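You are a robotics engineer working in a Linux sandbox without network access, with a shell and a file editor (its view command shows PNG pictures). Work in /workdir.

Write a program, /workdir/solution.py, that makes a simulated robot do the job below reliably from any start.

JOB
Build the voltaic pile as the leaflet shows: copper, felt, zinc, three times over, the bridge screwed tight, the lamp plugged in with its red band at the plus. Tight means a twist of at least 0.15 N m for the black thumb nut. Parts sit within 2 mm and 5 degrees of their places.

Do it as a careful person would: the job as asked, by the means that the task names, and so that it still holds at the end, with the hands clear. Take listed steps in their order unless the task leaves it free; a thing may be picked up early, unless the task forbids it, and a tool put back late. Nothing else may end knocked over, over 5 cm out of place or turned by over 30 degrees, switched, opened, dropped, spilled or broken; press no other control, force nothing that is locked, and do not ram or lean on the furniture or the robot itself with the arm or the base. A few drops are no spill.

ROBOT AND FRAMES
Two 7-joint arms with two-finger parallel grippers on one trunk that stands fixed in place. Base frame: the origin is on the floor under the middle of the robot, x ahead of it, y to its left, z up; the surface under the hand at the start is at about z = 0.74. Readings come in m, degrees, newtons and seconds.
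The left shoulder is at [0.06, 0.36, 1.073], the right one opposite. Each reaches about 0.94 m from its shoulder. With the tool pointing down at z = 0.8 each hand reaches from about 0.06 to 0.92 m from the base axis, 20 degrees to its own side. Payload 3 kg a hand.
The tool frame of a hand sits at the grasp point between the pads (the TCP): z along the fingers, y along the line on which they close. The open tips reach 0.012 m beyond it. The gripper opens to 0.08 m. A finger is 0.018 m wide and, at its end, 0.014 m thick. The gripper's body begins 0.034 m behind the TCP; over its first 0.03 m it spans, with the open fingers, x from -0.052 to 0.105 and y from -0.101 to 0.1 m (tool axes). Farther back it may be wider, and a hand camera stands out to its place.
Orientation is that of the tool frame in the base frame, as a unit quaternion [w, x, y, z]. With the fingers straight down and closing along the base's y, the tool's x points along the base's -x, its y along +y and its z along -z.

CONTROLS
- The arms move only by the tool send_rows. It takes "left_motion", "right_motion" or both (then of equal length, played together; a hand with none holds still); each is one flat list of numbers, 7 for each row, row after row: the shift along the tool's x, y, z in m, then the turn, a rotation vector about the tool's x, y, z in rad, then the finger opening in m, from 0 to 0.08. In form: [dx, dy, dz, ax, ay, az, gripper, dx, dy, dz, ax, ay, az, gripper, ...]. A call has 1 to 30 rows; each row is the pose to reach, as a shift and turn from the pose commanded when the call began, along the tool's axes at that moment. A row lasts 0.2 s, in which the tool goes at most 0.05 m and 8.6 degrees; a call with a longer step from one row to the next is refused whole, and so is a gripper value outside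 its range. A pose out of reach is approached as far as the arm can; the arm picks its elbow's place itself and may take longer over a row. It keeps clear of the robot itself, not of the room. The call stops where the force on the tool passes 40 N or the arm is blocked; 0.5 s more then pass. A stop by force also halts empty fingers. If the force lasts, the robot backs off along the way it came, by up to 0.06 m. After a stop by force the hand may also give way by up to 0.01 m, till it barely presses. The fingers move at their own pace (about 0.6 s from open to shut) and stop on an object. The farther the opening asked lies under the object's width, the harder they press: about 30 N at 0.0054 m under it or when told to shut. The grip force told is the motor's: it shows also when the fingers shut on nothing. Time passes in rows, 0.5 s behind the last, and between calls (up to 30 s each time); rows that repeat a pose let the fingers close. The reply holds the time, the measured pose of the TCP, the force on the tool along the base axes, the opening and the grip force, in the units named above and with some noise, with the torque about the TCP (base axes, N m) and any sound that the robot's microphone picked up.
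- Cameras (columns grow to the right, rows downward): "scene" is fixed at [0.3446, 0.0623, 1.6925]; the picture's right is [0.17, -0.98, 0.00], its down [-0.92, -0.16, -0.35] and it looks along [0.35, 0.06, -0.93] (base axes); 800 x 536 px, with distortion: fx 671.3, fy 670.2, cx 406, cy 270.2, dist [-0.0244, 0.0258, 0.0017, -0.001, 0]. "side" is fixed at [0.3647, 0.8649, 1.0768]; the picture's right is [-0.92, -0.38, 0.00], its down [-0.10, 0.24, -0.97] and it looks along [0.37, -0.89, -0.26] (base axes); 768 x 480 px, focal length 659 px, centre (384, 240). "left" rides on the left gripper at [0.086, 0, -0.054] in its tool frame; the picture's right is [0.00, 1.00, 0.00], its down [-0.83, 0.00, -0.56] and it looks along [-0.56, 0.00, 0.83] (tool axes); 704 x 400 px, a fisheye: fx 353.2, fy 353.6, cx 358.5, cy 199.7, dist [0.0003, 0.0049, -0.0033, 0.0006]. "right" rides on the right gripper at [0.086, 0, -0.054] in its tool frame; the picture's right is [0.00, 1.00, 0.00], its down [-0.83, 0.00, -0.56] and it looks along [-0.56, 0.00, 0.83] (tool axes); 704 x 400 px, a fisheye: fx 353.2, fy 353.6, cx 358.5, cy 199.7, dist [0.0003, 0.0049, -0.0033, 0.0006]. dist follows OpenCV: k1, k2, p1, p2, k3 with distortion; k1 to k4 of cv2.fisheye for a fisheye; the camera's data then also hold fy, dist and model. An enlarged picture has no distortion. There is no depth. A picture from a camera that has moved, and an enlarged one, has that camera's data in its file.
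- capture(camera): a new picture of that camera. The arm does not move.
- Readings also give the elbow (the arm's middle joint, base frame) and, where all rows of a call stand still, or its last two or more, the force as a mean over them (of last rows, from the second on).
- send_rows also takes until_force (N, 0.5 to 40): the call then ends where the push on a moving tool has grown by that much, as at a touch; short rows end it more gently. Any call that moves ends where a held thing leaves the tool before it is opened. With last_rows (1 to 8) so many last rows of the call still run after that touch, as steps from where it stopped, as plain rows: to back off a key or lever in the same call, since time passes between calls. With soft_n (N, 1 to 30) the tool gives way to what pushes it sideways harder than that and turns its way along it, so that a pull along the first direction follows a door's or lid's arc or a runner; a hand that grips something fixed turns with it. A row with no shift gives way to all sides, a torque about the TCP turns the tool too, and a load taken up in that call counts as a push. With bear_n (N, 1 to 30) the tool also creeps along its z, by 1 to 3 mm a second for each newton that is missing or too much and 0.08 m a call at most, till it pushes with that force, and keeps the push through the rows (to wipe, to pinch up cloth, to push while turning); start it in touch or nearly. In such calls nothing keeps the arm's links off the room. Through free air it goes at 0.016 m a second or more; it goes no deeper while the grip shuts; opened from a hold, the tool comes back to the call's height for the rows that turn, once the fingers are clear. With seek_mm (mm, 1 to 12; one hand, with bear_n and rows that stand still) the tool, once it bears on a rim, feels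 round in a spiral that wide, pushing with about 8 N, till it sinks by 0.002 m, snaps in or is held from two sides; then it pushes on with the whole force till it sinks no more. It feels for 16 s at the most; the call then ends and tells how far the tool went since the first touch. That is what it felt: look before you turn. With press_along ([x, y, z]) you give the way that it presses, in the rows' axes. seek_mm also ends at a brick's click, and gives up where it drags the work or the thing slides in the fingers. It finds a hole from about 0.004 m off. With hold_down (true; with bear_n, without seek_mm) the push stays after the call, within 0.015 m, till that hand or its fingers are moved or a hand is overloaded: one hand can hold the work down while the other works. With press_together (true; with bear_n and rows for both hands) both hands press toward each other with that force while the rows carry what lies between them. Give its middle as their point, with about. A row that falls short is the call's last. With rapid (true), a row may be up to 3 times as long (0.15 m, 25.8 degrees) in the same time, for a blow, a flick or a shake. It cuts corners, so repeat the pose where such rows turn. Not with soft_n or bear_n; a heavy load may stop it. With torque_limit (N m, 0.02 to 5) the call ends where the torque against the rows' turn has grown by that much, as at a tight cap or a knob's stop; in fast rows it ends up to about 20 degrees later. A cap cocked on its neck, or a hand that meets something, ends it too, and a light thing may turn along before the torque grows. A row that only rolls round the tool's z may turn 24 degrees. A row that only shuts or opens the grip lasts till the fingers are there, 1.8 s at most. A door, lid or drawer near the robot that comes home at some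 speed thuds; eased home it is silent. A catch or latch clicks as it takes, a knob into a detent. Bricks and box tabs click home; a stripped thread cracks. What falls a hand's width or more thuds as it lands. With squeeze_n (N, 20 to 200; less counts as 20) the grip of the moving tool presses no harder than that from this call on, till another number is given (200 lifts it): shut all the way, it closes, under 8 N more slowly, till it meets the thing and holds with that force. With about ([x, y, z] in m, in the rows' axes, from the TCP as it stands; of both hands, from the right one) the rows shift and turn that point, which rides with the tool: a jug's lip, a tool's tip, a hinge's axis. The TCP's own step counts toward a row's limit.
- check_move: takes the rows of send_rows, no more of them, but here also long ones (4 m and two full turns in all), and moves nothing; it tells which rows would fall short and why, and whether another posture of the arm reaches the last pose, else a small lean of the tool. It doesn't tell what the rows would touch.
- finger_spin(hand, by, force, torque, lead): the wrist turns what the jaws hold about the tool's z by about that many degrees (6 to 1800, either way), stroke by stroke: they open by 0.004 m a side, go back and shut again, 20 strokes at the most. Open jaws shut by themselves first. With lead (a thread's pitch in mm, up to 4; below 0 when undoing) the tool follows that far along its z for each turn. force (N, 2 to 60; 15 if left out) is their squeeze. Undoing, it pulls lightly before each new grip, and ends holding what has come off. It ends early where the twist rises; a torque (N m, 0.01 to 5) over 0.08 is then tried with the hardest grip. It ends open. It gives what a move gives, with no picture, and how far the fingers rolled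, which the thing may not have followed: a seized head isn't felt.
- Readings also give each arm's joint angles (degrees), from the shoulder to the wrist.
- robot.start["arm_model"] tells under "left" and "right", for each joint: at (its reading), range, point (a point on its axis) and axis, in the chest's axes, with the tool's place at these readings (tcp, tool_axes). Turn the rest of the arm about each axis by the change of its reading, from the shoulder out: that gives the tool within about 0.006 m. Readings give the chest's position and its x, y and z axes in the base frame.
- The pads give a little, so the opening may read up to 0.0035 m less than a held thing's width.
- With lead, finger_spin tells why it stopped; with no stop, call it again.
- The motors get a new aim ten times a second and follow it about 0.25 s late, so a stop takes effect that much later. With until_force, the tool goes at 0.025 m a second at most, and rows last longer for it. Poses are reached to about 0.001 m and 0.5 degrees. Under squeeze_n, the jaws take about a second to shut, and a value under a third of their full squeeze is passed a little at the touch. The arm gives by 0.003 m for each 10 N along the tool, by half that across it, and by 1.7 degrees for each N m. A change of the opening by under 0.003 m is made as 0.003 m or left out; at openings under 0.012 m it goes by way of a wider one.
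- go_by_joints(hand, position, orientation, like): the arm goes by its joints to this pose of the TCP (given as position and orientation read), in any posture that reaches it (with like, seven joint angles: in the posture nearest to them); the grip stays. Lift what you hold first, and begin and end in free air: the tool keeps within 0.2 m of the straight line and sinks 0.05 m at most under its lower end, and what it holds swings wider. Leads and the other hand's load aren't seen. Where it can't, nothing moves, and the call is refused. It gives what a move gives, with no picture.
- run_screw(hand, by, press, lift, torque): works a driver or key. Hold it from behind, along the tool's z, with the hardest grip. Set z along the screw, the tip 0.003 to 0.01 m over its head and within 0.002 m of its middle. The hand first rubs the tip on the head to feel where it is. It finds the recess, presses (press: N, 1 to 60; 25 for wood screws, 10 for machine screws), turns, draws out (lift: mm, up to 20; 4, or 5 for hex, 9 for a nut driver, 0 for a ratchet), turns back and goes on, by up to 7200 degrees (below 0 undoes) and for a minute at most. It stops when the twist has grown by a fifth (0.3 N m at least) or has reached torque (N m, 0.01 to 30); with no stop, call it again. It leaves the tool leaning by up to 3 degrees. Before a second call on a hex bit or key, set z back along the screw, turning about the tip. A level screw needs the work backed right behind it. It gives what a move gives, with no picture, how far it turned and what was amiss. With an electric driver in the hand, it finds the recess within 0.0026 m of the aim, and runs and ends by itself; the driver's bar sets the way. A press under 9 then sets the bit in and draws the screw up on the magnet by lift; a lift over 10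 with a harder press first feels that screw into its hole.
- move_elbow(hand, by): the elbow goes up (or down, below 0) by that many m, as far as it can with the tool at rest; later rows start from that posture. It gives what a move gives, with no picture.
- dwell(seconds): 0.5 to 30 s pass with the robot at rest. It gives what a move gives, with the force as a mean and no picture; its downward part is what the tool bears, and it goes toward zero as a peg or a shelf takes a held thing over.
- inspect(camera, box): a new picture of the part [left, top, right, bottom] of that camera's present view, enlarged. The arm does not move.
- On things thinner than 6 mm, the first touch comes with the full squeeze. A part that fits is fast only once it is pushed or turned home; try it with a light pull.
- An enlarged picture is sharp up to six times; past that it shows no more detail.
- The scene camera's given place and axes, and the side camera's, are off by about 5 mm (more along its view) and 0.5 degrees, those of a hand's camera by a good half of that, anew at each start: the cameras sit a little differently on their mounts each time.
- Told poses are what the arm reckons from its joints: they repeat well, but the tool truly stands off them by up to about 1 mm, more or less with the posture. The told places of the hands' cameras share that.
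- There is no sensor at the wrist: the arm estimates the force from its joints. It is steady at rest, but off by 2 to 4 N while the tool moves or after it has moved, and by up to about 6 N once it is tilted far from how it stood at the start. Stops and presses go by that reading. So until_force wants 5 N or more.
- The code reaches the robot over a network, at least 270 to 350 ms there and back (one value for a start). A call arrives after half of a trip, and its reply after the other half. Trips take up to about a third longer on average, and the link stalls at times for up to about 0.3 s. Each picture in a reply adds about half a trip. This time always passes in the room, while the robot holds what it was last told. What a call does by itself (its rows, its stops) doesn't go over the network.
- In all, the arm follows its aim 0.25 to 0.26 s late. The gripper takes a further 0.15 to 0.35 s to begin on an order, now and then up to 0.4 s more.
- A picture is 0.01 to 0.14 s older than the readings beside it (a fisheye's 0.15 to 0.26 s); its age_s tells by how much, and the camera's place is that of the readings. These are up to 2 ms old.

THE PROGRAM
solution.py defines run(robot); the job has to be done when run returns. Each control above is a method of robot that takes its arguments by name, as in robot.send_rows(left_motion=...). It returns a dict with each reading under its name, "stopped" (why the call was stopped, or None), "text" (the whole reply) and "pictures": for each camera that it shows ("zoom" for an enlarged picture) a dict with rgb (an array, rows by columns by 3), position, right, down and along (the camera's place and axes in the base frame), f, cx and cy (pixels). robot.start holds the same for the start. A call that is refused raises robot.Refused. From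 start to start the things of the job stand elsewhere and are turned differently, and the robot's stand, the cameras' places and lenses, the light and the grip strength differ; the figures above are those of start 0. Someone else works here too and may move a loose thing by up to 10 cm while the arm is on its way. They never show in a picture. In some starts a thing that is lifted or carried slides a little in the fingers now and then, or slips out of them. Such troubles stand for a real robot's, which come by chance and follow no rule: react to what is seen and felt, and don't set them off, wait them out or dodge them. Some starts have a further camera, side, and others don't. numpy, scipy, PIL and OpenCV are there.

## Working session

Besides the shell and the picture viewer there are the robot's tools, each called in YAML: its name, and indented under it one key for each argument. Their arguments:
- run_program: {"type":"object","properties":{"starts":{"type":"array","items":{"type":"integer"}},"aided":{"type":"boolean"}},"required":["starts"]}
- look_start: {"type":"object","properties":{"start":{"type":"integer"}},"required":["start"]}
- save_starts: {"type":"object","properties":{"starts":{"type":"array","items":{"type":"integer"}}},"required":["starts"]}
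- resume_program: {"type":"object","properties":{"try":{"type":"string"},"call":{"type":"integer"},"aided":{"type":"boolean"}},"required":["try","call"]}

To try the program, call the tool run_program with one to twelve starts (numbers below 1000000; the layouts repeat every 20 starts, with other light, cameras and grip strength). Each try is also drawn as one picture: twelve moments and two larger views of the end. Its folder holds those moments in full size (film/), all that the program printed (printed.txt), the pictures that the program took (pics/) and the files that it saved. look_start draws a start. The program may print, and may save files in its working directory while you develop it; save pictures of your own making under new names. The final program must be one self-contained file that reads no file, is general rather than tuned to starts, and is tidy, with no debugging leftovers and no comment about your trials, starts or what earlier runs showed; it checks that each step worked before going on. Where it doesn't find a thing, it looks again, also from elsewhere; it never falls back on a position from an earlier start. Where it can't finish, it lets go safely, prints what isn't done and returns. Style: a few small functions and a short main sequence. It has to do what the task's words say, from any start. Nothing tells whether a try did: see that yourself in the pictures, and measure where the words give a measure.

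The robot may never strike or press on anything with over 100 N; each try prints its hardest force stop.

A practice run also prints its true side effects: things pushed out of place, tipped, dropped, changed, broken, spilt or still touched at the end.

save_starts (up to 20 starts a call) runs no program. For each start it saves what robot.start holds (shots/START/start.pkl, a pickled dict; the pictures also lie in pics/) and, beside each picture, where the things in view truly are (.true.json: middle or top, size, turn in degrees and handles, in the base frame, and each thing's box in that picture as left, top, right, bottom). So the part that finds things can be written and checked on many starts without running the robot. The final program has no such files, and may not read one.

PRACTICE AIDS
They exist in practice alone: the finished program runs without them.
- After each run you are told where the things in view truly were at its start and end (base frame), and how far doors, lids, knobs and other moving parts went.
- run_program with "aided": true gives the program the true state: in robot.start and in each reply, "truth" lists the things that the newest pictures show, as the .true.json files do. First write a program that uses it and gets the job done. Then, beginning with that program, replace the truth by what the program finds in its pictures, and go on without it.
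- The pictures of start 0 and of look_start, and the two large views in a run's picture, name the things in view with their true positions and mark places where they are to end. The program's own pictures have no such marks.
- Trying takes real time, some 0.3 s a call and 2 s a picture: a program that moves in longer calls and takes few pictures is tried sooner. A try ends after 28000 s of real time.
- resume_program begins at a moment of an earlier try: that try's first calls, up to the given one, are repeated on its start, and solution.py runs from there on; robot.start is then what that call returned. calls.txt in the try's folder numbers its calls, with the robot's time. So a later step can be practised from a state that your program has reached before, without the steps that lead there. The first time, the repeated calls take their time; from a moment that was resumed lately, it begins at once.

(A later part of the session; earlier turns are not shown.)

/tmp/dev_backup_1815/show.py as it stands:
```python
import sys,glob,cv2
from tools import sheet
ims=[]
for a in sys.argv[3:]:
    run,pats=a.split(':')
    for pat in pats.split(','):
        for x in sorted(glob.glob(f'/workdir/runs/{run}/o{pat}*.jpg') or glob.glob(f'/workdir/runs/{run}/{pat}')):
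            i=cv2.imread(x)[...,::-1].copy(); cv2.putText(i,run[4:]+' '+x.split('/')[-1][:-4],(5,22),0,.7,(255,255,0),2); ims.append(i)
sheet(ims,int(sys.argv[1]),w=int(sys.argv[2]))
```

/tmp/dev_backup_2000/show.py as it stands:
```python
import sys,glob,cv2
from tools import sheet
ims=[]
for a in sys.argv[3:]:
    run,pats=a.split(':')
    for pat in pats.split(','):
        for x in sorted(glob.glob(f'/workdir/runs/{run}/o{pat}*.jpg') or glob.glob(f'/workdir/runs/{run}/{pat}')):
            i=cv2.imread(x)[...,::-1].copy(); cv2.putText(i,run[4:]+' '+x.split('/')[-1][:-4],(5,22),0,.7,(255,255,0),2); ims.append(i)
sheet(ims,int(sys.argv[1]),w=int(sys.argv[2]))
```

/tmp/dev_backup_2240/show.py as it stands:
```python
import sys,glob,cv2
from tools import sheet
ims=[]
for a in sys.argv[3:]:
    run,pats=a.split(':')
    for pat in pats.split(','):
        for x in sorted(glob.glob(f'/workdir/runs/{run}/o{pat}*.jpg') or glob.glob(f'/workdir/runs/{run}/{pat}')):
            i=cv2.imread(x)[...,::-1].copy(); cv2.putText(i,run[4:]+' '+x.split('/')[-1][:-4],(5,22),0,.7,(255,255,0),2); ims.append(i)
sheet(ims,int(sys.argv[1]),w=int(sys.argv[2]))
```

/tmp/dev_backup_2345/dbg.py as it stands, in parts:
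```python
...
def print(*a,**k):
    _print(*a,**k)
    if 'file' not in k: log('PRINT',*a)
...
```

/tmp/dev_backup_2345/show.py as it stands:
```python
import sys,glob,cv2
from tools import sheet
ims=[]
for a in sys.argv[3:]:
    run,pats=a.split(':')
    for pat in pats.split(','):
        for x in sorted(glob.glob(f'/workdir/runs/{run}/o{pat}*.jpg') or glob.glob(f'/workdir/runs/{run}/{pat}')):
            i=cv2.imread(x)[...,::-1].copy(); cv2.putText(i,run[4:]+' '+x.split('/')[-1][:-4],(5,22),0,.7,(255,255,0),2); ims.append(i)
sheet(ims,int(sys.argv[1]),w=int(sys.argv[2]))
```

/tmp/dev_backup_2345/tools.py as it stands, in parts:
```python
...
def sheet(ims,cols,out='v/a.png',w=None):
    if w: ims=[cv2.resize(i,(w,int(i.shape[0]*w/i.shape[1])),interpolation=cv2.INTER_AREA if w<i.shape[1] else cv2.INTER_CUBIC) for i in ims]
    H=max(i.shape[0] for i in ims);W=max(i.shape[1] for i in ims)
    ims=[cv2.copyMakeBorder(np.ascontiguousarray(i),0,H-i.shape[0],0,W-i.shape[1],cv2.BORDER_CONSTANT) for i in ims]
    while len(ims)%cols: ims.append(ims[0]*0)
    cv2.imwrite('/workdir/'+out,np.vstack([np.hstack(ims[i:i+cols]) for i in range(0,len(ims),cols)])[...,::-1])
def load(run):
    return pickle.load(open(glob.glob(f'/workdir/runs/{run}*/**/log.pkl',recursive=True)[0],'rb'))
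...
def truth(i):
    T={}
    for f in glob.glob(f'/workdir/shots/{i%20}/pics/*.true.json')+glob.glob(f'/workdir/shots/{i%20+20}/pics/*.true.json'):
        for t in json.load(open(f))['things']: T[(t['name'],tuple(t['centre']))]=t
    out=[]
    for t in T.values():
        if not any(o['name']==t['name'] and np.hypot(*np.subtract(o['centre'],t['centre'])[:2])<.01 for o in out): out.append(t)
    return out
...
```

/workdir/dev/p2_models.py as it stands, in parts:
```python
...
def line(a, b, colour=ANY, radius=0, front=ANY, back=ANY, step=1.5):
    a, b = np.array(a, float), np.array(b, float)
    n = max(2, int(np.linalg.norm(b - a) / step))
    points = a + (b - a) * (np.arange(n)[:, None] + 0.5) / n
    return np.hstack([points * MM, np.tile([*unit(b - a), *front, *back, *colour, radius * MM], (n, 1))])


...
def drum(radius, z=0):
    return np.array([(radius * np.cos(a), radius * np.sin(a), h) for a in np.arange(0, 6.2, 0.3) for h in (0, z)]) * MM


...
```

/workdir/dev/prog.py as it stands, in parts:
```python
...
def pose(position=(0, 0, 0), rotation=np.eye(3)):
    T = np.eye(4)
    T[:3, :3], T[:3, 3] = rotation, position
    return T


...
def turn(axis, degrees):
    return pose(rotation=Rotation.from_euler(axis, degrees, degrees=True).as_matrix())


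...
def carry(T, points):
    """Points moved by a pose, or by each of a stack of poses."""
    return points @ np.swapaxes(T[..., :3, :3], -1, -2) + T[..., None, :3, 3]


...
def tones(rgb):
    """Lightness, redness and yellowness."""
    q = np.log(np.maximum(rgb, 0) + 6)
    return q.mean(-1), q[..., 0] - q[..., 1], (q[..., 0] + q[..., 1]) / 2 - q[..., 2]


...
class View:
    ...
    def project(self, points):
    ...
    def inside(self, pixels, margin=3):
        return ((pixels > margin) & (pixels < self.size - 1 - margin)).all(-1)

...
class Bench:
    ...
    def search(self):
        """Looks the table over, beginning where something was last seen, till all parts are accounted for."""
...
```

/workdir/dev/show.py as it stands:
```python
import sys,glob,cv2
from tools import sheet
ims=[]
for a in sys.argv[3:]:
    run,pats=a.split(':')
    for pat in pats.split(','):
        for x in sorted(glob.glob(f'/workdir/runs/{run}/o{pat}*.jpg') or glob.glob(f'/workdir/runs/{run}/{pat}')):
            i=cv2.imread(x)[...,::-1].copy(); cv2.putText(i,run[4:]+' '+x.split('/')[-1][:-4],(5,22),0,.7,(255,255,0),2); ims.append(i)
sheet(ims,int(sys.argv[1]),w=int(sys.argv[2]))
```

```bash
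cd /workdir; python3 dev/summ.py 049 150 | grep -v "STOP plug\|spins\|check_stand\|check_holder\|find_stand"; sed -n '/step 12/,/step 13/p' runs/049_start135/log.txt | grep -v "travel<" | cut -c1-200 | head -24
```

```text
## 049_start128 [366 1137s] cpu 80.186869136 minE -502
   2 felt [106 237s] L do<thread [584.6 124.2 829.6] F [0.3, -1.0, 2.0] o 35.5 38.5 {'until_force': 10} stopped in row 4 (left hand): FORCE; the commanded pose 
   2 felt [107 241s] L do<press [584.5 125.3 822.7] F [0.4, 0.0, 3.3] o 35.5 38.8 {'bear_n': 6, 'seek_mm': 2} stopped in row 3 (left hand): it sank and bears ag
   10 bridg [238 507s] fit pick_up bridge [ 685.8 -139.3 756.5] y0.3 t0.0 q0.93 p1.00 d [ 1.2 -0.5 8.5 0. 0. 0.1]
   13 plug [364 1130s] fit is_seated plug [717. 85.1 759. ] y-16.4 t0.3 q0.45 p0.50 d [ 0.2 0.4 -1. 0.2 0.3 -0. ]
## 049_start129 [445 1374s] cpu 96.591457092 minE -436
   3 zinc [122 270s] L do<thread [788.3 112.8 821.5] F [-0.1, -0.4, 1.2] o 42.3 31.4 {'until_force': 10} stopped in row 7 (left hand): FORCE; the commanded pose
   3 zinc [123 284s] L do<press [786. 113.8 784.7] F [-0.3, -1.4, 2.1] o 42.3 30.5 {'bear_n': 6, 'seek_mm': 2} stopped in row 3 (left hand): it sank and bears a
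   10 bridg [239 525s] STOP bridge table [470.1 25.1 753.3] y89.9 t179.6
   11 nut [273 609s] STOP nut table [470. 29.8 755.9] y90.0 t179.8
   12 nut [318 902s] STOP nut table [470. 29. 755.2] y90.0 t170.2
   13 plug [439 1361s] L do<thread [672.2 199.4 784.8] F [-0.3, -1.4, 2.9] o 35.3 30.8 {'until_force': 10} stopped in row 8 (left hand): FORCE; the commanded pos
## 049_start132 [361 1147s] cpu 76.591648833 minE -488
   4 copper [141 308s] R do<thread [707.7 35.8 820.3] F [-2.9, -2.1, 0.0] o 42.7 35.3 {'until_force': 10} stopped in row 7 (right hand): FORCE; the commanded pose
   4 copper [142 315s] R do<press [706.4 34.2 791.2] F [-0.2, -0.6, -0.8] o 42.7 34.8 {'bear_n': 6, 'seek_mm': 2} stopped in row 3 (right hand): it sank and bears
   9 zinc [226 491s] L do<travel [728.2 284.2 850.7] F [0.1, 0.2, 0.4] o 11.4 0.1 stopped in row 3 (left hand): the held thing left the tool; E324
   9 zinc [228 495s] PRINT Step 9: the part slipped out of the fingers.
   13 plug [353 1129s] R do<thread [572.2 -3.4 790.5] F [-1.9, -2.3, -0.4] o 35.4 35.2 {'until_force': 10} stopped in row 5 (right hand): FORCE; the commanded po
## 049_start133 [394 1216s] cpu 85.996241562 minE -480
   2 felt [108 232s] L do<thread [651.3 52.4 829.8] F [-1.3, -0.1, -0.1] o 36.9 23.1 {'until_force': 10} stopped in row 5 (left hand): FORCE; the commanded pose
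   2 felt [109 239s] L do<press [651.1 52.8 785.4] F [0.9, 0.4, 0.8] o 36.9 24.0 {'bear_n': 6, 'seek_mm': 2} stopped in row 3 (left hand): it sank and bears aga
   5 felt [165 357s] L do<thread [651.4 52.2 828.8] F [-2.8, -0.5, 1.5] o 36.7 23.5 {'until_force': 10} stopped in row 5 (left hand): FORCE; the commanded pose 
   5 felt [166 364s] L do<press [650.7 52.9 795.6] F [-1.6, -0.4, 0.7] o 36.7 23.4 {'bear_n': 6, 'seek_mm': 2} stopped in row 3 (left hand): it sank and bears a
   6 zinc [184 399s] L do<thread [651.4 52.3 820.3] F [0.1, 0.1, 0.9] o 42.8 24.0 {'until_force': 10} stopped in row 7 (left hand): FORCE; the commanded pose no
   7 copper [201 432s] L do<thread [651. 52.7 821.9] F [-2.4, 1.5, -0.4] o 42.7 23.7 {'until_force': 10} stopped in row 6 (left hand): FORCE; the commanded pose n
   7 copper [202 451s] L do<press [650.2 53.1 804.3] F [2.1, 1.2, 0.1] o 42.7 23.6 {'bear_n': 6, 'seek_mm': 2} E271
   10 bridg [249 551s] R do<close_on [ 746.9 -233.8 786. ] F [0.3, -0.2, 0.6] o 0.0 18.6 stopped in row 7 (right hand): the held thing left the tool; E-321
   10 bridg [251 555s] PRINT Step 10: the part slipped out of the fingers.
   13 plug [386 1198s] R do<thread [521.5 -2.5 786.3] F [-0.2, -1.1, 1.5] o 35.5 24.4 {'until_force': 10} stopped in row 7 (right hand): FORCE; the commanded pos
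## 049_start135 [418 1335s] cpu 141.625630561 minE -460
   5 felt [200 480s] L do<thread [687.2 34.6 827.4] F [-1.3, 0.2, -1.1] o 40.8 37.5 {'until_force': 10} stopped in row 5 (left hand): FORCE; the commanded pose 
   5 felt [201 492s] L do<press [687.3 35.1 793.8] F [-0.7, 0.0, 1.0] o 42.9 36.6 {'bear_n': 6, 'seek_mm': 2} stopped in row 3 (left hand): it sank and bears ag
   8 felt [256 615s] R do<thread [688.3 36. 828.7] F [0.2, 0.2, 0.2] o 35.9 36.4 {'until_force': 10} stopped in row 5 (right hand): FORCE; the commanded pose no
   8 felt [257 619s] R do<press [687.5 36. 821.9] F [-0.8, -0.6, 0.6] o 35.9 36.4 {'bear_n': 6, 'seek_mm': 2} stopped in row 3 (right hand): it sank and bears a
   12 nut [326 950s] R do<close_on [ 783.1 -297.2 775.2] F [-0.2, 0.1, 0.1] o 32.4 0.1 {'until_force': 8} stopped in row 5 (right hand): FORCE; the commanded po
   12 nut [327 952s] PRINT Step 12: the hand met something on its way to the nut.
   13 plug [412 1321s] R do<thread [548.4 16.5 785.1] F [-0.7, -0.9, 0.7] o 35.4 37.1 {'until_force': 10} stopped in row 8 (right hand): FORCE; the commanded pos
## 049_start137 [395 1272s] cpu 92.769140285 minE -409
   1 copper [83 187s] R do<travel [628.1 -16.6 859.9] F [0.2, -0.9, -0.9] o 8.0 0.1 stopped in row 4 (right hand): the held thing left the tool; thud E-250
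   1 copper [85 191s] PRINT Step 1: the part slipped out of the fingers.
   13 plug [386 1252s] L do<thread [478.5 120.5 785. ] F [0.4, -1.1, 0.4] o 35.5 23.5 {'until_force': 10} stopped in row 7 (left hand): FORCE; the commanded pose
## 049_start138 [400 1281s] cpu 146.95534541799998 minE -443
   5 felt [201 492s] R do<thread [587.5 -18. 821.4] F [0.8, 0.9, 0.1] o 37.0 21.8 {'until_force': 10} stopped in row 5 (right hand): FORCE; the commanded pose n
   11 nut [295 695s] fit pick_up nut [ 684.3 -295.8 748. ] y4.4 t0.0 q0.00 p0.00 d [ 0. 0. -0. -0. 0. 0.]
   11 nut [295 695s] PRINT Step 11: the nut is no longer where it was.
## 049_start139 [374 1180s] cpu 96.2365911 minE -408
   6 zinc [186 397s] L do<thread [578.3 108.2 821.7] F [1.2, -0.8, -0.8] o 42.3 42.9 {'until_force': 10} stopped in row 6 (left hand): FORCE; the commanded pose
   6 zinc [187 401s] L do<press [578.1 106.4 800.7] F [0.5, -0.2, 1.2] o 42.3 42.9 {'bear_n': 6, 'seek_mm': 2} stopped in row 3 (left hand): it sank and bears a
   7 copper [204 434s] L do<thread [577.6 107. 821.3] F [1.0, -0.4, -1.5] o 42.7 43.4 {'until_force': 10} stopped in row 6 (left hand): FORCE; the commanded pose 
   7 copper [205 449s] L do<press [578.3 107.3 804.4] F [-0.2, -1.0, 1.4] o 42.7 43.3 {'bear_n': 6, 'seek_mm': 2} stopped in row 3 (left hand): it sank and bears 
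   10 bridg [261 573s] R do<press [615.3 110. 815.5] F [0.4, -2.0, 2.1] o 21.3 43.2 {'bear_n': 6, 'seek_mm': 2} stopped in row 3 (right hand): it sank and bears a
[321 935s] ==== step 12 nut
[322 940s] R do<travel [ 783.6 -297.2  852.4] F [-0.4, -0.5, -0.1] o 32.4 0.1     E-350
[323 942s] R do<travel [ 782.5 -296.8  823.4] F [0.1, -0.2, -0.6] o 32.4 0.1     E-349
[324 942s]   fit pick_up nut [ 782.4 -296.9  748.1] y6.2 t0.0 q0.71 p0.83 d [ 0.1  0.1  0.   0.  -0.  -0. ]
[325 948s] R do<close_on [ 782.2 -296.7  788.4] F [0.5, 0.0, 0.4] o 32.4 0.0 {'until_force': 15}    E-348
[326 950s] R do<close_on [ 783.1 -297.2  775.2] F [-0.2, 0.1, 0.1] o 32.4 0.1 {'until_force': 8} stopped in row 5 (right hand): the force on the tool changed by as much as was asked; the commanded pos
[327 952s] R do<close_on [ 782.9 -297.5  805.1] F [-0.2, 0.7, -1.1] o 32.4 0.1     E-349
[327 952s] PRINT Step 12: the hand met something on its way to the nut.
[328 954s] R do<travel [ 782.4 -296.7  853.2] F [0.9, 1.0, -2.4] o 32.4 0.1     E-350
[329 957s] R do<travel [ 789.5 -297.1  941.5] F [-0.2, 0.8, -0.9] o 79.9 0.0     E-335
[331 957s]   fit scan nut [ 763.9 -276.4  748. ] y-7.8 t0.0 q0.83 p0.95 d [-1.5 -0.2 -0.3 -0.6  5.7 -0. ]
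[332 964s] R do<travel [ 764.6 -276.2  853.9] F [-0.2, 0.9, -0.1] o 32.9 0.0     E-349
[333 966s] R do<travel [ 763.6 -276.4  823.5] F [0.3, -0.3, -0.8] o 32.9 0.0     E-348
[334 966s]   fit pick_up nut [ 764.2 -276.5  748. ] y-7.8 t0.0 q0.70 p0.84 d [ 0.3 -0.1  0.   0.   0.  -0. ]
[335 972s] R do<close_on [ 764.  -276.7  788.5] F [-0.1, 1.2, -0.2] o 32.9 0.1 {'until_force': 15}    E-347
[336 974s] R do<close_on [ 764.7 -276.4  763.3] F [-0.7, 0.8, 2.0] o 32.9 0.0 {'until_force': 8}    E-346
[337 976s] R do<grip [ 764.7 -276.3  763.2] F [-1.0, 0.7, 1.9] o 24.3 36.7     E-346
[338 979s] R do<close_on [ 764.1 -276.5  783.2] F [0.3, 0.3, -1.6] o 24.3 36.9     E-347
[338 979s] STOP nut seat [614.2  26.5 825.7] y82.8 t179.9
[339 982s] R do<travel [ 764.2 -276.5  855.4] F [-0.2, 0.5, -1.0] o 24.3 36.7     E-349
[340 986s] R do<travel [614.3  26.4 874.8] F [1.3, 0.2, 0.1] o 24.3 37.3     E-254
[341 986s]   fit check_load nut [613.2  25.8 860.1] y83.0 t0.3 q0.76 p0.81 d [-1.  -0.2  0.4 -0.2  0.   0. ]
[341 986s]   fit check_load nut [613.2  26.  860. ] y83.0 t0.1 q0.80 p0.81 d [ 0.   0.2 -0.1 -0.   0.   0. ]
[342 986s]   fit check_stand stand [626.   27.4 760.1] y-172.3 t0.1 q0.76 p0.74 d [ 0.1 -0.3  0.1  0.  -0.  -0.1]
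```

```bash
cd /workdir; for s in 135 138; do echo == $s; sed -n '1,/==== step 1 /p' runs/049_start$s/log.txt | grep "fit scan" | cut -c1-90 | sed 's/  */ /g'; done
```

```text
== 135
[39 73s] fit scan copper [ 692.8 -169.9 756.5] y4.2 t0.0 q0.94 p1.00 d [ 0.2 0.1 0. 
[40 73s] fit scan bridge [ 745.6 -235.7 756.5] y2.5 t0.0 q0.86 p1.00 d [ 0.1 -0. -0. 
[41 73s] fit scan nut [ 688.1 -292.1 748. ] y-2.2 t0.0 q0.85 p0.95 d [ 0.4 -0.9 8. -0
[42 73s] fit scan nut [ 782.3 -297. 748. ] y6.2 t0.0 q0.82 p0.93 d [-0. -0.1 0. 0.
[47 88s] fit scan felt [ 764.5 -166.6 756.5] y-4.2 t0.0 q0.87 p0.99 d [0.1 0. 0. 0. 
[48 88s] fit scan zinc [ 620.8 -172.9 756.5] y5.6 t0.0 q0.59 p0.71 d [ 0. 0.1 -0. -0
[51 98s] fit scan zinc [ 620.7 -172.8 756.5] y4.9 t0.0 q0.95 p0.98 d [ 0.1 0. -0. 0
[52 98s] fit scan plug [ 528.4 -155.8 750.5] y-34.0 t90.0 q0.98 p1.00 d [ 0.1 0. 0. 
[55 114s] fit scan nut [635.2 -15.8 772.5] y-82.5 t90.0 q0.06 p0.18 d [ 1.4 1.3 12. 0
[58 122s] fit scan nut [523.5 57.3 772.3] y98.0 t79.6 q0.21 p1.00 d [-0.6 0.1 11.8 10.
[62 142s] fit scan copper [748.1 297.3 756.5] y-16.8 t0.0 q0.93 p1.00 d [ 0.1 0.1 0. 
[63 142s] fit scan copper [602.4 221.3 753.4] y12.0 t37.6 q0.41 p0.56 d [-1.3 -0.4 -3.1 
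[64 142s] fit scan felt [747.9 221.4 756.5] y-10.8 t0.0 q0.91 p0.99 d [ 0.1 0. -0. 0
[65 142s] fit scan zinc [675.9 221.5 756.4] y-7.3 t0.0 q0.99 p0.99 d [ 0. 0.1 -0.1 0.
[66 142s] fit scan zinc [676.1 297.5 756.5] y-7.3 t0.0 q0.93 p1.00 d [ 0.1 0. -0. -0.
[67 142s] fit scan zinc [867.3 186.4 756.5] y-2.9 t0.0 q0.23 p0.98 d [ 0.2 -4.9 0. -0.
[70 153s] fit scan felt [604.2 298.1 756.5] y-3.2 t0.0 q0.95 p0.99 d [ 0.1 -0. 0. 0.
[73 159s] fit scan copper [710.6 525. 756.5] y1.5 t0.0 q0.15 p0.84 d [ 1.3 2.5 -3.5 -0
[76 164s] fit scan copper [576.1 536.6 756.5] y13.1 t0.0 q0.23 p0.95 d [ 0.3 0.4 0. -
[85 184s] fit scan nut [ 283.3 -349.5 760.5] y151.5 t90.0 q0.22 p0.98 d [ 0.1 0.3 -0. 
[86 184s] fit scan nut [ 286.8 -269.8 760.5] y170.9 t90.0 q0.20 p0.90 d [ 0.3 -0.4 -0. 
[97 236s] fit scan nut [727.8 -29.8 778.2] y98.3 t74.5 q0.27 p0.99 d [-0.7 -1.6 4.9 0.
[100 249s] fit scan nut [268.6 -82.1 772.5] y-4.3 t90.0 q0.16 p0.96 d [ 4.1 0.9 12. 0
[104 265s] fit scan copper [604. 222.2 756.5] y1.0 t0.0 q0.88 p0.95 d [ 0. 0.1 -0. -
[105 265s] fit scan nut [626.6 79.9 760. ] y3.3 t0.0 q0.21 p0.90 d [ 0.1 -0.1 -0. 0. 
[106 265s] fit scan nut [541.3 80.7 772.4] y-109.6 t90.0 q0.17 p0.94 d [ 3.4 3.6 11.9 
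== 138
[37 71s] fit scan copper [ 684.2 -173.5 756.5] y3.5 t0.0 q0.85 p0.92 d [ 0.2 -1.6 2.1 
[38 71s] fit scan felt [ 755.9 -167.5 756.5] y-13.1 t0.0 q0.96 p0.98 d [ 0.1 0.1 0. 
[39 71s] fit scan bridge [ 739.6 -237.2 756.5] y4.7 t0.0 q0.73 p0.87 d [ 0.2 0.1 -0. 
[40 71s] fit scan nut [ 728.8 -300.2 748. ] y-13.6 t0.0 q0.83 p0.97 d [-0.7 -0.7 8. 
[41 71s] fit scan nut [ 684.3 -295.8 748. ] y4.4 t0.0 q0.86 p0.96 d [ 0.5 -0.7 8. 0.
[44 83s] fit scan plug [ 534.8 -223.8 750.4] y-88.7 t90.0 q0.80 p0.88 d [-0.1 0. -0. 
[47 93s] fit scan zinc [ 610.9 -180. 756.2] y-3.3 t18.2 q0.49 p0.64 d [-1.5 -0.5 -0.2 
[48 93s] fit scan nut [681.3 -29.9 772.6] y69.0 t90.0 q0.07 p0.44 d [-0.2 -5.4 12.1 -0. 
[49 93s] fit scan nut [664.8 -62.8 759.8] y-8.4 t0.0 q0.19 p0.86 d [ 0.9 -4.2 11.8 -0. 
[52 105s] fit scan zinc [ 612.3 -179.3 756.5] y7.2 t0.0 q0.94 p0.98 d [ 0.1 0. -0. 
[53 105s] fit scan nut [ 611.7 -179.2 748. ] y-9.3 t0.0 q0.26 p0.77 d [ 0.1 0. 0. -
[56 115s] fit scan zinc [868.5 68.7 756.5] y3.5 t0.0 q0.20 p0.98 d [ 0.1 -0.2 -0. -0. 
[57 115s] fit scan nut [598. 23.6 772.7] y111.5 t90.0 q0.26 p0.69 d [ 2.9 -1.6 12.2 -0
[58 115s] fit scan nut [637.9 28.8 772.3] y94.1 t90.0 q0.19 p0.77 d [ 1.2 -3.5 16.9 
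[59 115s] fit scan nut [648. -59.3 773.8] y17.5 t180.0 q0.11 p0.65 d [-1.8 0. 11.8 0
[62 132s] fit scan nut [643.9 33.3 772.5] y96.3 t90.0 q0.36 p1.00 d [-6.7 0.6 0. 0.
[63 132s] fit scan nut [618.8 29.4 772.5] y95.1 t90.0 q0.36 p1.00 d [-2.7 -0.2 -0. 0.
[64 132s] fit scan plug [570.6 28.3 778. ] y-73.4 t74.9 q0.21 p0.54 d [-1.8 -0.3 8.5 
[69 160s] fit scan copper [746.5 291.6 756.5] y-8.2 t0.0 q0.94 p1.00 d [ 0.1 0.2 -0. -
[70 160s] fit scan copper [604.2 212.3 756.9] y-10.4 t12.8 q0.43 p0.58 d [ -0.2 0.3 
[71 160s] fit scan felt [748.2 215.6 756.5] y-7.3 t0.0 q0.92 p0.99 d [ 0. 0. -0. 0. 0
[72 160s] fit scan zinc [676.3 213.8 756.4] y1.2 t0.0 q1.00 p1.00 d [ 0. 0.1 -0.1 0. 
[73 160s] fit scan zinc [674.4 289.8 756.5] y1.0 t0.0 q0.93 p1.00 d [ 0. -0. -0. -0. -0.
[76 169s] fit scan copper [604. 211.3 756.4] y-2.6 t0.0 q0.32 p0.34 d [ 0.1 0. -0. 
[77 169s] fit scan felt [602.2 287.2 756.5] y-8.0 t0.0 q0.94 p0.99 d [ 0.1 0.1 0. 0.
[80 175s] fit scan copper [711.8 525.5 756.5] y10.0 t0.0 q0.19 p0.86 d [ 0.1 -4.2 8.5 -
[83 180s] fit scan copper [576.9 536.3 756.5] y10.5 t0.0 q0.34 p0.90 d [-0.2 0. 0. -
[91 199s] fit scan nut [ 286.1 -346.8 772.5] y151.6 t90.0 q0.20 p0.99 d [ 3.3 -1.3 12. 
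[92 199s] fit scan nut [ 284.8 -271.5 760.5] y-173.5 t90.0 q0.18 p0.96 d [ 0.1 4. 0.
[99 230s] fit scan nut [ 284.1 -210.3 760.5] y157.1 t90.0 q0.17 p0.99 d [ -3. 1.1 -1
[104 257s] fit scan plug [857.6 -0.1 776. ] y1.8 t90.0 q0.19 p0.82 d [-3.3 -2.8 5.5 0
[110 280s] fit scan copper [604.8 211.4 756.5] y-4.3 t0.0 q0.87 p0.94 d [ 0.1 0.2 -0. 
```

```bash
cd /workdir/dev; python3 show.py 4 400 049_start135:063,104 049_start138:070,076,110,047,083; grep -n "pick_up copper" ../runs/049_start13[58]/log.txt | cut -c1-140
```

```text
../runs/049_start135/log.txt:81:[114 292s]   fit pick_up copper [604.2 222.2 756.5] y1.0 t0.0 q0.95 p0.99 d [ 0.2  0.   0.  -0.  -0.  -0. ]
../runs/049_start135/log.txt:145:[169 411s]   fit pick_up copper [ 692.4 -170.   756.5] y4.3 t0.0 q0.96 p0.99 d [-0.4 -0.2 -0.  -0.  -0.   0
../runs/049_start135/log.txt:212:[227 549s]   fit pick_up copper [748.5 297.3 756.5] y-16.8 t0.0 q0.97 p0.99 d [ 0.4  0.   0.  -0.  -0.  -0.
../runs/049_start138/log.txt:83:[116 300s]   fit pick_up copper [ 684.5 -173.4  756.5] y3.5 t0.0 q0.96 p0.99 d [ 0.3  0.1  0.   0.  -0.  -0.
../runs/049_start138/log.txt:147:[171 422s]   fit pick_up copper [745.9 291.2 756.6] y-8.2 t0.0 q0.97 p0.99 d [-0.6 -0.4  0.1 -0.  -0.  -0. 
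../runs/049_start138/log.txt:211:[226 543s]   fit pick_up copper [603.9 210.9 756.4] y-4.3 t0.0 q0.98 p0.99 d [-0.8 -0.5 -0.   0.   0.   0. 
```

View /workdir/v/a.png

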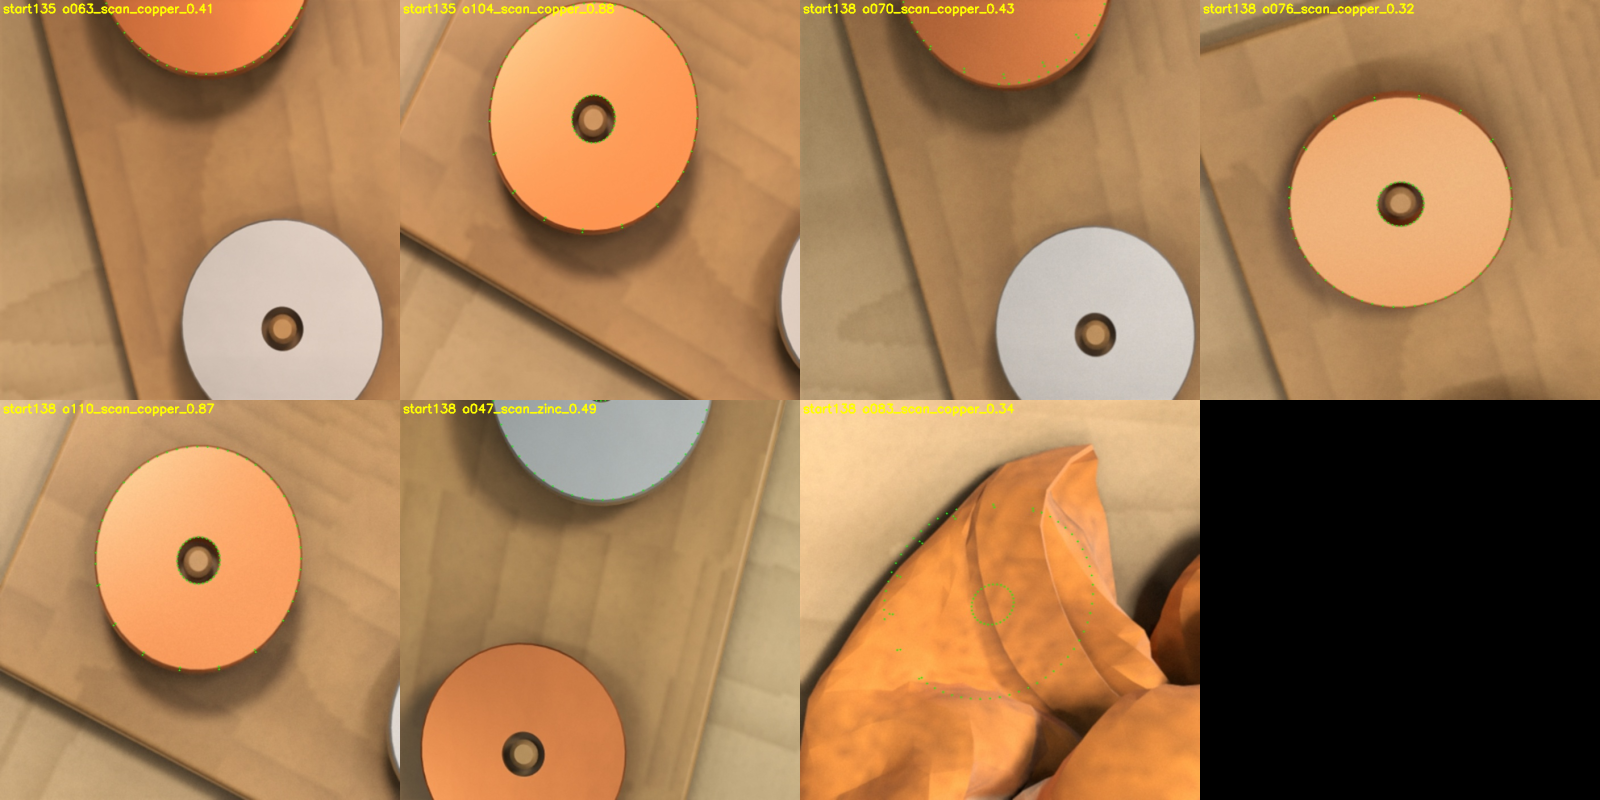

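```bash
cd /workdir/dev; export OMP_NUM_THREADS=1; cat > e14.py <<'EOF'
from ev5 import *
from tools import sheet
ims=[]
for d,c,ns in (('../runs/049_start135',(.604,.222,.7605),range(56,107)),('../runs/049_start138',(.604,.211,.7605),range(60,112))):
    L,ps,view=load(d)
    for n in ns:
        if n not in ps: continue
        v=view(n); pts=P.carry(P.pose(c),P.drum(13)); px=v.project(pts)
        if not v.inside(px).all(): continue
        l,r,y=P.tones(v.image); r=r-v.wood[0]; y=y-v.wood[1]
        wooden=(abs(r-.05)<.12)&(abs(y-.08)<.17); l=l-np.median(l[wooden])
        i,j=px[:,1].astype(int),px[:,0].astype(int)
        print(d[-3:],n,'rgb',v.image[i,j].mean(0).round(),'l r y',np.array([l[i,j].mean(),r[i,j].mean(),y[i,j].mean()]),'cls',v.colours[P.COPPER,i,j].mean().round(2),'wood',np.array(v.wood))
        if v.colours[P.COPPER,i,j].mean()<.6: ims+=[v.image.astype(np.uint8),np.repeat((v.colours[P.COPPER]*255).astype(np.uint8)[...,None],3,2)]
sheet(ims,4,w=400)
EOF
python3 e14.py
```

```text
135 57 rgb [158.  92.  53.] l r y [-0.27  0.33  0.34] cls 0.9 wood [0.16 0.4 ]
135 69 rgb [255. 188. 115.] l r y [0.12 0.07 0.17] cls 0.17 wood [0.23 0.45]
135 103 rgb [255. 165.  97.] l r y [0.11 0.2  0.27] cls 0.85 wood [0.23 0.45]
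135 104 rgb [255. 164.  97.] l r y [0.14 0.2  0.27] cls 0.94 wood [0.23 0.45]
138 61 rgb [201. 122.  70.] l r y [-0.2   0.36  0.4 ] cls 1.0 wood [0.12 0.35]
138 75 rgb [254. 191. 131.] l r y [0.18 0.1  0.11] cls 0.85 wood [0.18 0.39]
138 76 rgb [240. 178. 122.] l r y [0.25 0.11 0.12] cls 0.32 wood [0.18 0.39]
138 109 rgb [251. 170. 109.] l r y [0.12 0.2  0.22] cls 0.85 wood [0.18 0.39]
138 110 rgb [252. 171. 110.] l r y [0.16 0.2  0.22] cls 0.93 wood [0.18 0.39]
```

View /workdir/v/a.png

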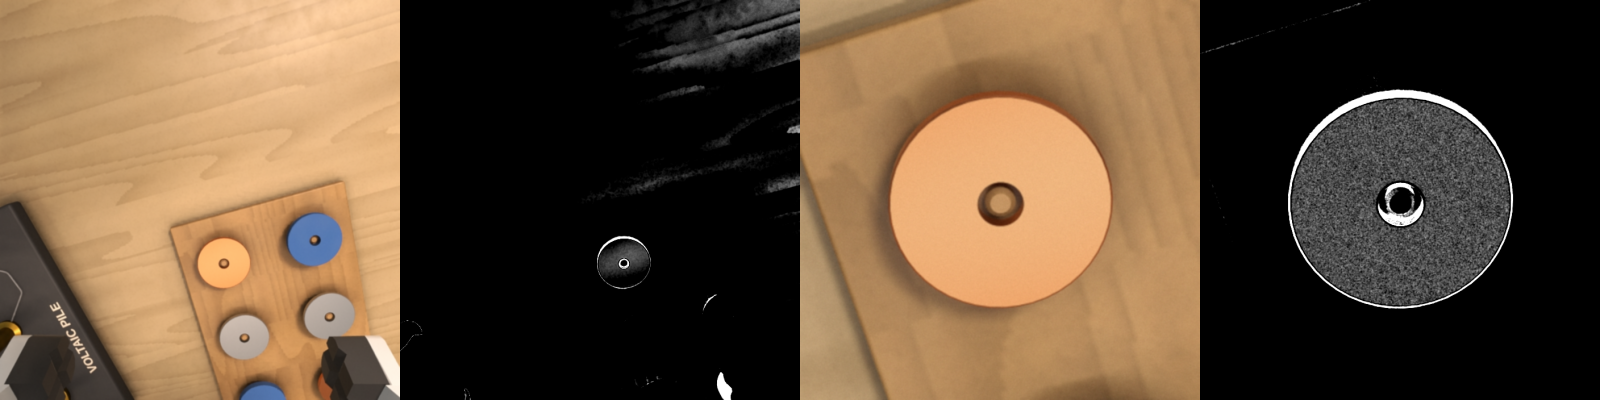

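```bash
cd /workdir/dev; export OMP_NUM_THREADS=1; cat > e15.py <<'EOF'
from ev5 import *
rows=[]
for d in sorted(sum([glob.glob(f'../runs/{r}*') for r in sys.argv[1].split(',')],[])):
    L,ps,view=load(d); i=int(d.split('start')[1]); TT=truth(i%20)
    n1=int(re.search(r'\[(\d+) \d+s\] ==== step 1 ',L)[1])
    items=[]
    for n in ps:
        if 30<n<=n1:
            for t in TT:
                if t['name'] in('copper disc','brass bridge'): items.append((n,t['name'][:6],P.pose(np.array(t['centre'])+[0,0,.002])@P.turn('z',t['yaw']),'survey'))
                if t['name']=='copper disc': items.append((n,'board',P.pose(np.array(t['centre'])+[0,0,-.011]),'survey'))
    for n,who,k,xyz,yaw in re.findall(r'\[(\d+) \d+s\]\s+fit (pick_up|check_load|is_seated) (copper|bridge) \[(.*?)\] y(\S+)',L):
        items.append((int(n),'copper' if k=='copper' else 'brass ',P.pose(np.array(xyz.split(),float)/1e3+[0,0,.004])@P.turn('z',float(yaw)),who))
    cache={}
    for n,k,T,who in items:
        if n not in cache:
            v=view(n); l,r,y=P.tones(v.image); r=r-v.wood[0]; y=y-v.wood[1]
            wooden=(abs(r-.05)<.12)&(abs(y-.08)<.17); l=l-np.median(l[wooden] if wooden.any() else l); cache={n:(v,l,r,y)}
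        v,l,r,y=cache[n]
        pts=P.drum(13) if k=='copper' else P.drum(32) if k=='board' else np.array([(x,yy,0) for x in range(-26,27,6) for yy in(-5,5)])/1e3
        px=v.project(P.carry(T,pts))
        if not v.inside(px).all(): continue
        a,b=px[:,1].astype(int),px[:,0].astype(int)
        rows.append((d[8:],n,k,who,np.median(v.image[a,b,0]),np.median(l[a,b]),np.median(r[a,b]),np.median(y[a,b]),v.colours[P.BRASS if k=='brass ' else P.COPPER,a,b].mean()))
pickle.dump(rows,open(f'/tmp/col_{sys.argv[2]}.pkl','wb'))
EOF
(python3 e15.py 040,041,042 a & python3 e15.py 045,046,049 b; wait); cat > e16.py <<'EOF'
import pickle,numpy as np,cv2
rows=sum([pickle.load(open(f'/tmp/col_{x}.pkl','rb')) for x in 'ab'],[])
im=np.full((700,1600,3),255,np.uint8)
for d,n,k,who,R,l,r,y,c in rows:
    col={'copper':(0,0,255),'board':(0,150,0),'brass ':(255,0,0)}[k]
    for ox,u in((0,r+y),(800,y-r)):
        cv2.circle(im,(int(ox+200+u*500),int(350-l*400)),2 if k=='board' else 4,col,-1 if c>.5 else 1)
for ox in(0,800):
    for u in(0,.2,.4): cv2.line(im,(int(ox+200+u*500),0),(int(ox+200+u*500),700),(150,150,150))
for l in(0,.2): cv2.line(im,(0,int(350-l*400)),(1600,int(350-l*400)),(150,150,150))
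cv2.imwrite('/workdir/v/a.png',im)
for x in rows:
    if x[2]!='board' and x[8]<.5 and x[6]+x[7]>0 and x[5]>-.6: print(*x[:4],np.round(x[4:],2).tolist())
print(len(rows))
EOF
python3 e16.py
```

```text
040_start100 33 copper survey [127.08999633789062, -0.36000001430511475, 0.23999999463558197, 0.14000000059604645, 0.14000000059604645]
041_start105 37 copper survey [128.77000427246094, -0.4300000071525574, 0.20999999344348907, 0.11999999731779099, 0.0]
041_start109 243 brass  check_load [98.41999816894531, -0.3100000023841858, -0.05000000074505806, 0.05999999865889549, 0.0]
041_start109 243 brass  check_load [98.48999786376953, -0.3100000023841858, -0.05000000074505806, 0.05999999865889549, 0.0]
042_start112 32 copper survey [126.33999633789062, -0.4300000071525574, 0.2199999988079071, 0.11999999731779099, 0.0]
042_start113 33 copper survey [135.6699981689453, -0.33000001311302185, 0.23999999463558197, 0.14000000059604645, 0.07000000029802322]
042_start113 70 copper survey [254.63999938964844, 0.11999999731779099, 0.12999999523162842, 0.17000000178813934, 0.33000001311302185]
042_start116 33 copper survey [140.00999450683594, -0.3499999940395355, 0.25, 0.15000000596046448, 0.2800000011920929]
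045_start130 43 copper survey [224.6300048828125, 0.3400000035762787, 0.1899999976158142, 0.1899999976158142, 0.07999999821186066]
045_start136 33 copper survey [143.66000366210938, -0.3499999940395355, 0.25, 0.15000000596046448, 0.27000001072883606]
046_start120 33 copper survey [128.22000122070312, -0.38999998569488525, 0.25, 0.1599999964237213, 0.28999999165534973]
046_start120 45 copper survey [239.63999938964844, 0.3799999952316284, 0.1899999976158142, 0.20999999344348907, 0.3100000023841858]
046_start125 34 copper survey [133.2899932861328, -0.4300000071525574, 0.23000000417232513, 0.11999999731779099, 0.019999999552965164]
049_start132 33 copper survey [138.5800018310547, -0.4300000071525574, 0.2199999988079071, 0.12999999523162842, 0.029999999329447746]
049_start133 33 copper survey [109.26000213623047, -0.3700000047683716, 0.23000000417232513, 0.14000000059604645, 0.11999999731779099]
049_start135 69 copper survey [254.8300018310547, 0.11999999731779099, 0.07000000029802322, 0.1599999964237213, 0.18000000715255737]
049_start137 39 copper survey [242.60000610351562, 0.44999998807907104, 0.05999999865889549, 0.029999999329447746, 0.3799999952316284]
049_start138 76 copper survey [239.6699981689453, 0.23999999463558197, 0.10999999940395355, 0.10999999940395355, 0.28999999165534973]
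1733
```

View /workdir/v/a.png

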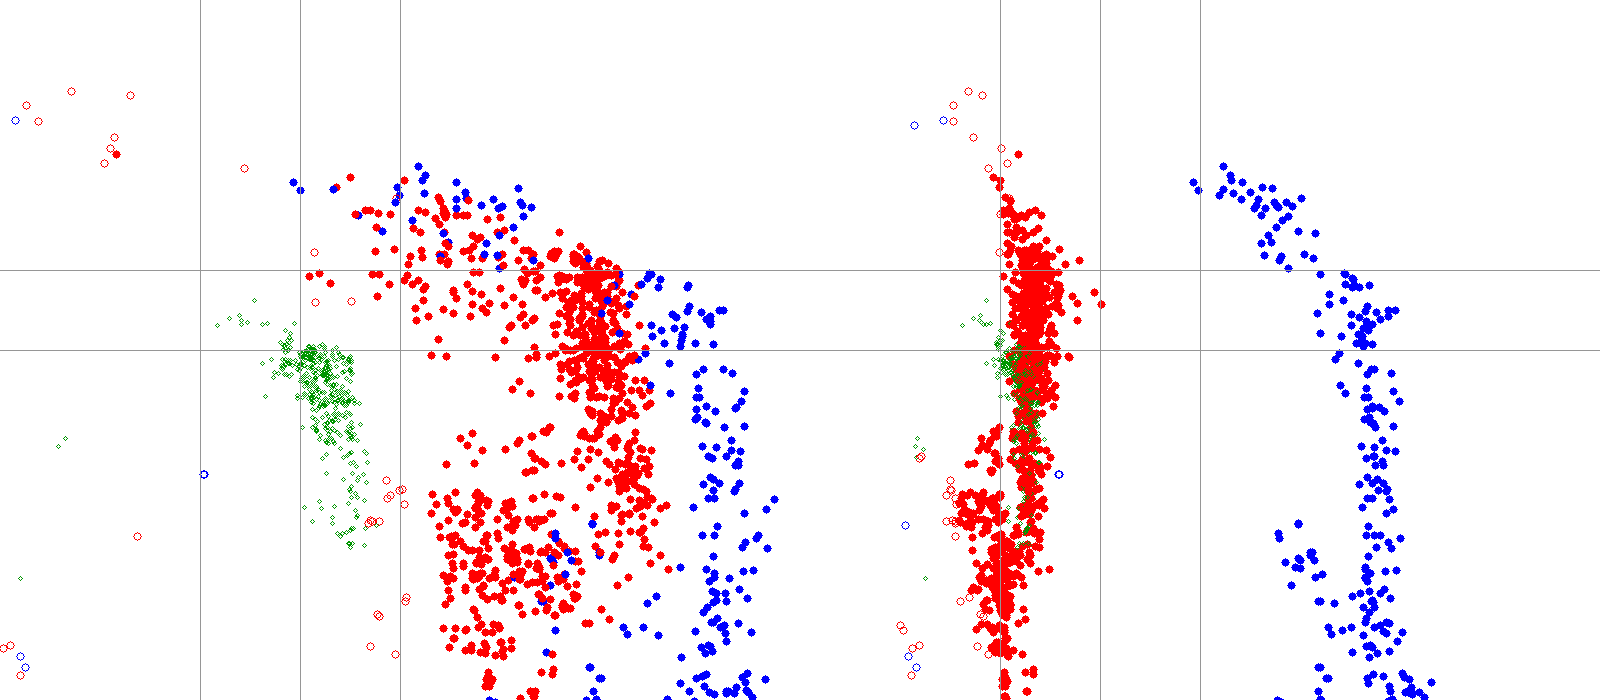

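```bash
cd /workdir; ls; ls dev; wc -l dev/p*.py solution.py; cat dev/mk.sh; grep -n "def colour_classes" -A32 dev/p3_vision.py
```

```text
dev
pics
runs
shots
solution.py
start0
v
ba1.pkl
ba1.py
ba2.py
ba3.py
bat.py
cal.pkl
dbg.py
drop.py
e.py
e1.py
e10.py
e11.py
e12.py
e13.py
e14.py
e15.py
e16.py
e2.py
e3.py
e4.py
e5.py
e6.py
e7.py
e8.py
e9.py
ed1.py
ed2.py
ed3.py
ed4.py
ed5.py
ev1.py
ev10.py
ev2.py
ev3.py
ev4.py
ev5.py
ev6.py
ev7.py
ev8.py
ev9.py
fixR.pkl
lib0.py
m1.py
mc.py
mk.sh
mkres.py
old
p1_geometry.py
p2_models.py
p3_vision.py
p4_arm.py
p5_bench.py
p6_job.py
plan.py
prog.py
prog_old.py
px.py
res.py
show.py
sub.py
summ.py
t.py
t1.py
t2.py
t3.py
tools.py
vis0.py
w1.py
w2.py
x1.py
x2.py
x3.py
x5.py
x6.py
x7.py
x8.py
xlib.py
    93 dev/p1_geometry.py
   219 dev/p2_models.py
   220 dev/p3_vision.py
   246 dev/p4_arm.py
   304 dev/p5_bench.py
   278 dev/p6_job.py
    28 dev/plan.py
  1360 dev/prog.py
  1304 dev/prog_old.py
    18 dev/px.py
  1424 solution.py
  5494 total
#!/bin/bash
cd /workdir/dev; cat p[1-9]_*.py > prog.py
if [ -n "$1" ]; then cat prog.py "$@" > ../solution.py; fi
cd ..; python3 -B -c "import solution" && python3 -m pyflakes solution.py 2>/dev/null | head; echo built
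17:def colour_classes(rgb, wood):
18-    """How much each pixel looks like each colour class, judged against the table's tint."""
19-    light, red, yellow = tones(rgb)
20-    red, yellow = red - wood[0], yellow - wood[1]
21-    wooden = (abs(red - 0.05) < 0.12) & (abs(yellow - 0.08) < 0.17)
22-    light = light - np.median(light[wooden] if wooden.any() else light)
23-    grey = ramp(yellow, -0.1, -0.2) * ramp(yellow, -0.7, -0.55) * ramp(red, 0.05, -0.05)
24-    glare = ramp(rgb[..., 0], 235, 250) * ramp(light, 0.1, 0.2) * ramp(yellow, -0.12, -0.02)
25-    brass, scarlet = ramp(yellow - red, 0.25, 0.45), ramp(red - yellow, 0.1, 0.3) * ramp(red, 0.1, 0.25)
26-    copper = np.maximum(ramp(red + yellow, 0.38, 0.5), glare) * (1 - brass) * (1 - scarlet)
27-    return np.stack([grey, grey * ramp(light, -0.15, -0.35), ramp(light, -1.3, -1.9), grey * ramp(light, -0.7, -0.5),
28-                     ramp(yellow, -0.55, -0.7), copper, np.maximum(brass, 0.6 * glare), scarlet])
29-
30-
31-class View:
32-    """A picture of a hand camera. base and fix correct its told pose; wood is the table's tint in it."""
33-
34-    def __init__(self, picture, base=np.eye(4), fix=np.eye(4), wood=None):
35-        axes = np.column_stack([picture["right"], picture["down"], picture["along"]])
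36-        self.told = base @ pose(picture["position"], Rotation.from_matrix(axes).as_matrix())
37-        self.pose = self.told @ fix
38-        self.focal = np.array([picture["f"], picture.get("fy", picture["f"])])
39-        self.centre = np.array([picture["cx"], picture["cy"]]) - 0.25
40-        self.fisheye = [*picture["dist"][::-1], 1] if picture.get("model") == "fisheye" else None
41-        self.image = cv2.GaussianBlur(picture["rgb"].astype(np.float32), (0, 0), 0.7)
42-        self.size = np.array(self.image.shape[1::-1])
43-        self.wood = wood or tuple(np.median(tone) for tone in tones(self.image[:230, 100:-100])[1:])
44-        self.colours = colour_classes(self.image, self.wood)
45-
46-    def project(self, points):
47-        c = (points - self.pose[:3, 3]) @ self.pose[:3, :3]
48-        if self.fisheye is None:
49-            scale = 1 / np.maximum(c[..., 2], MM)
```

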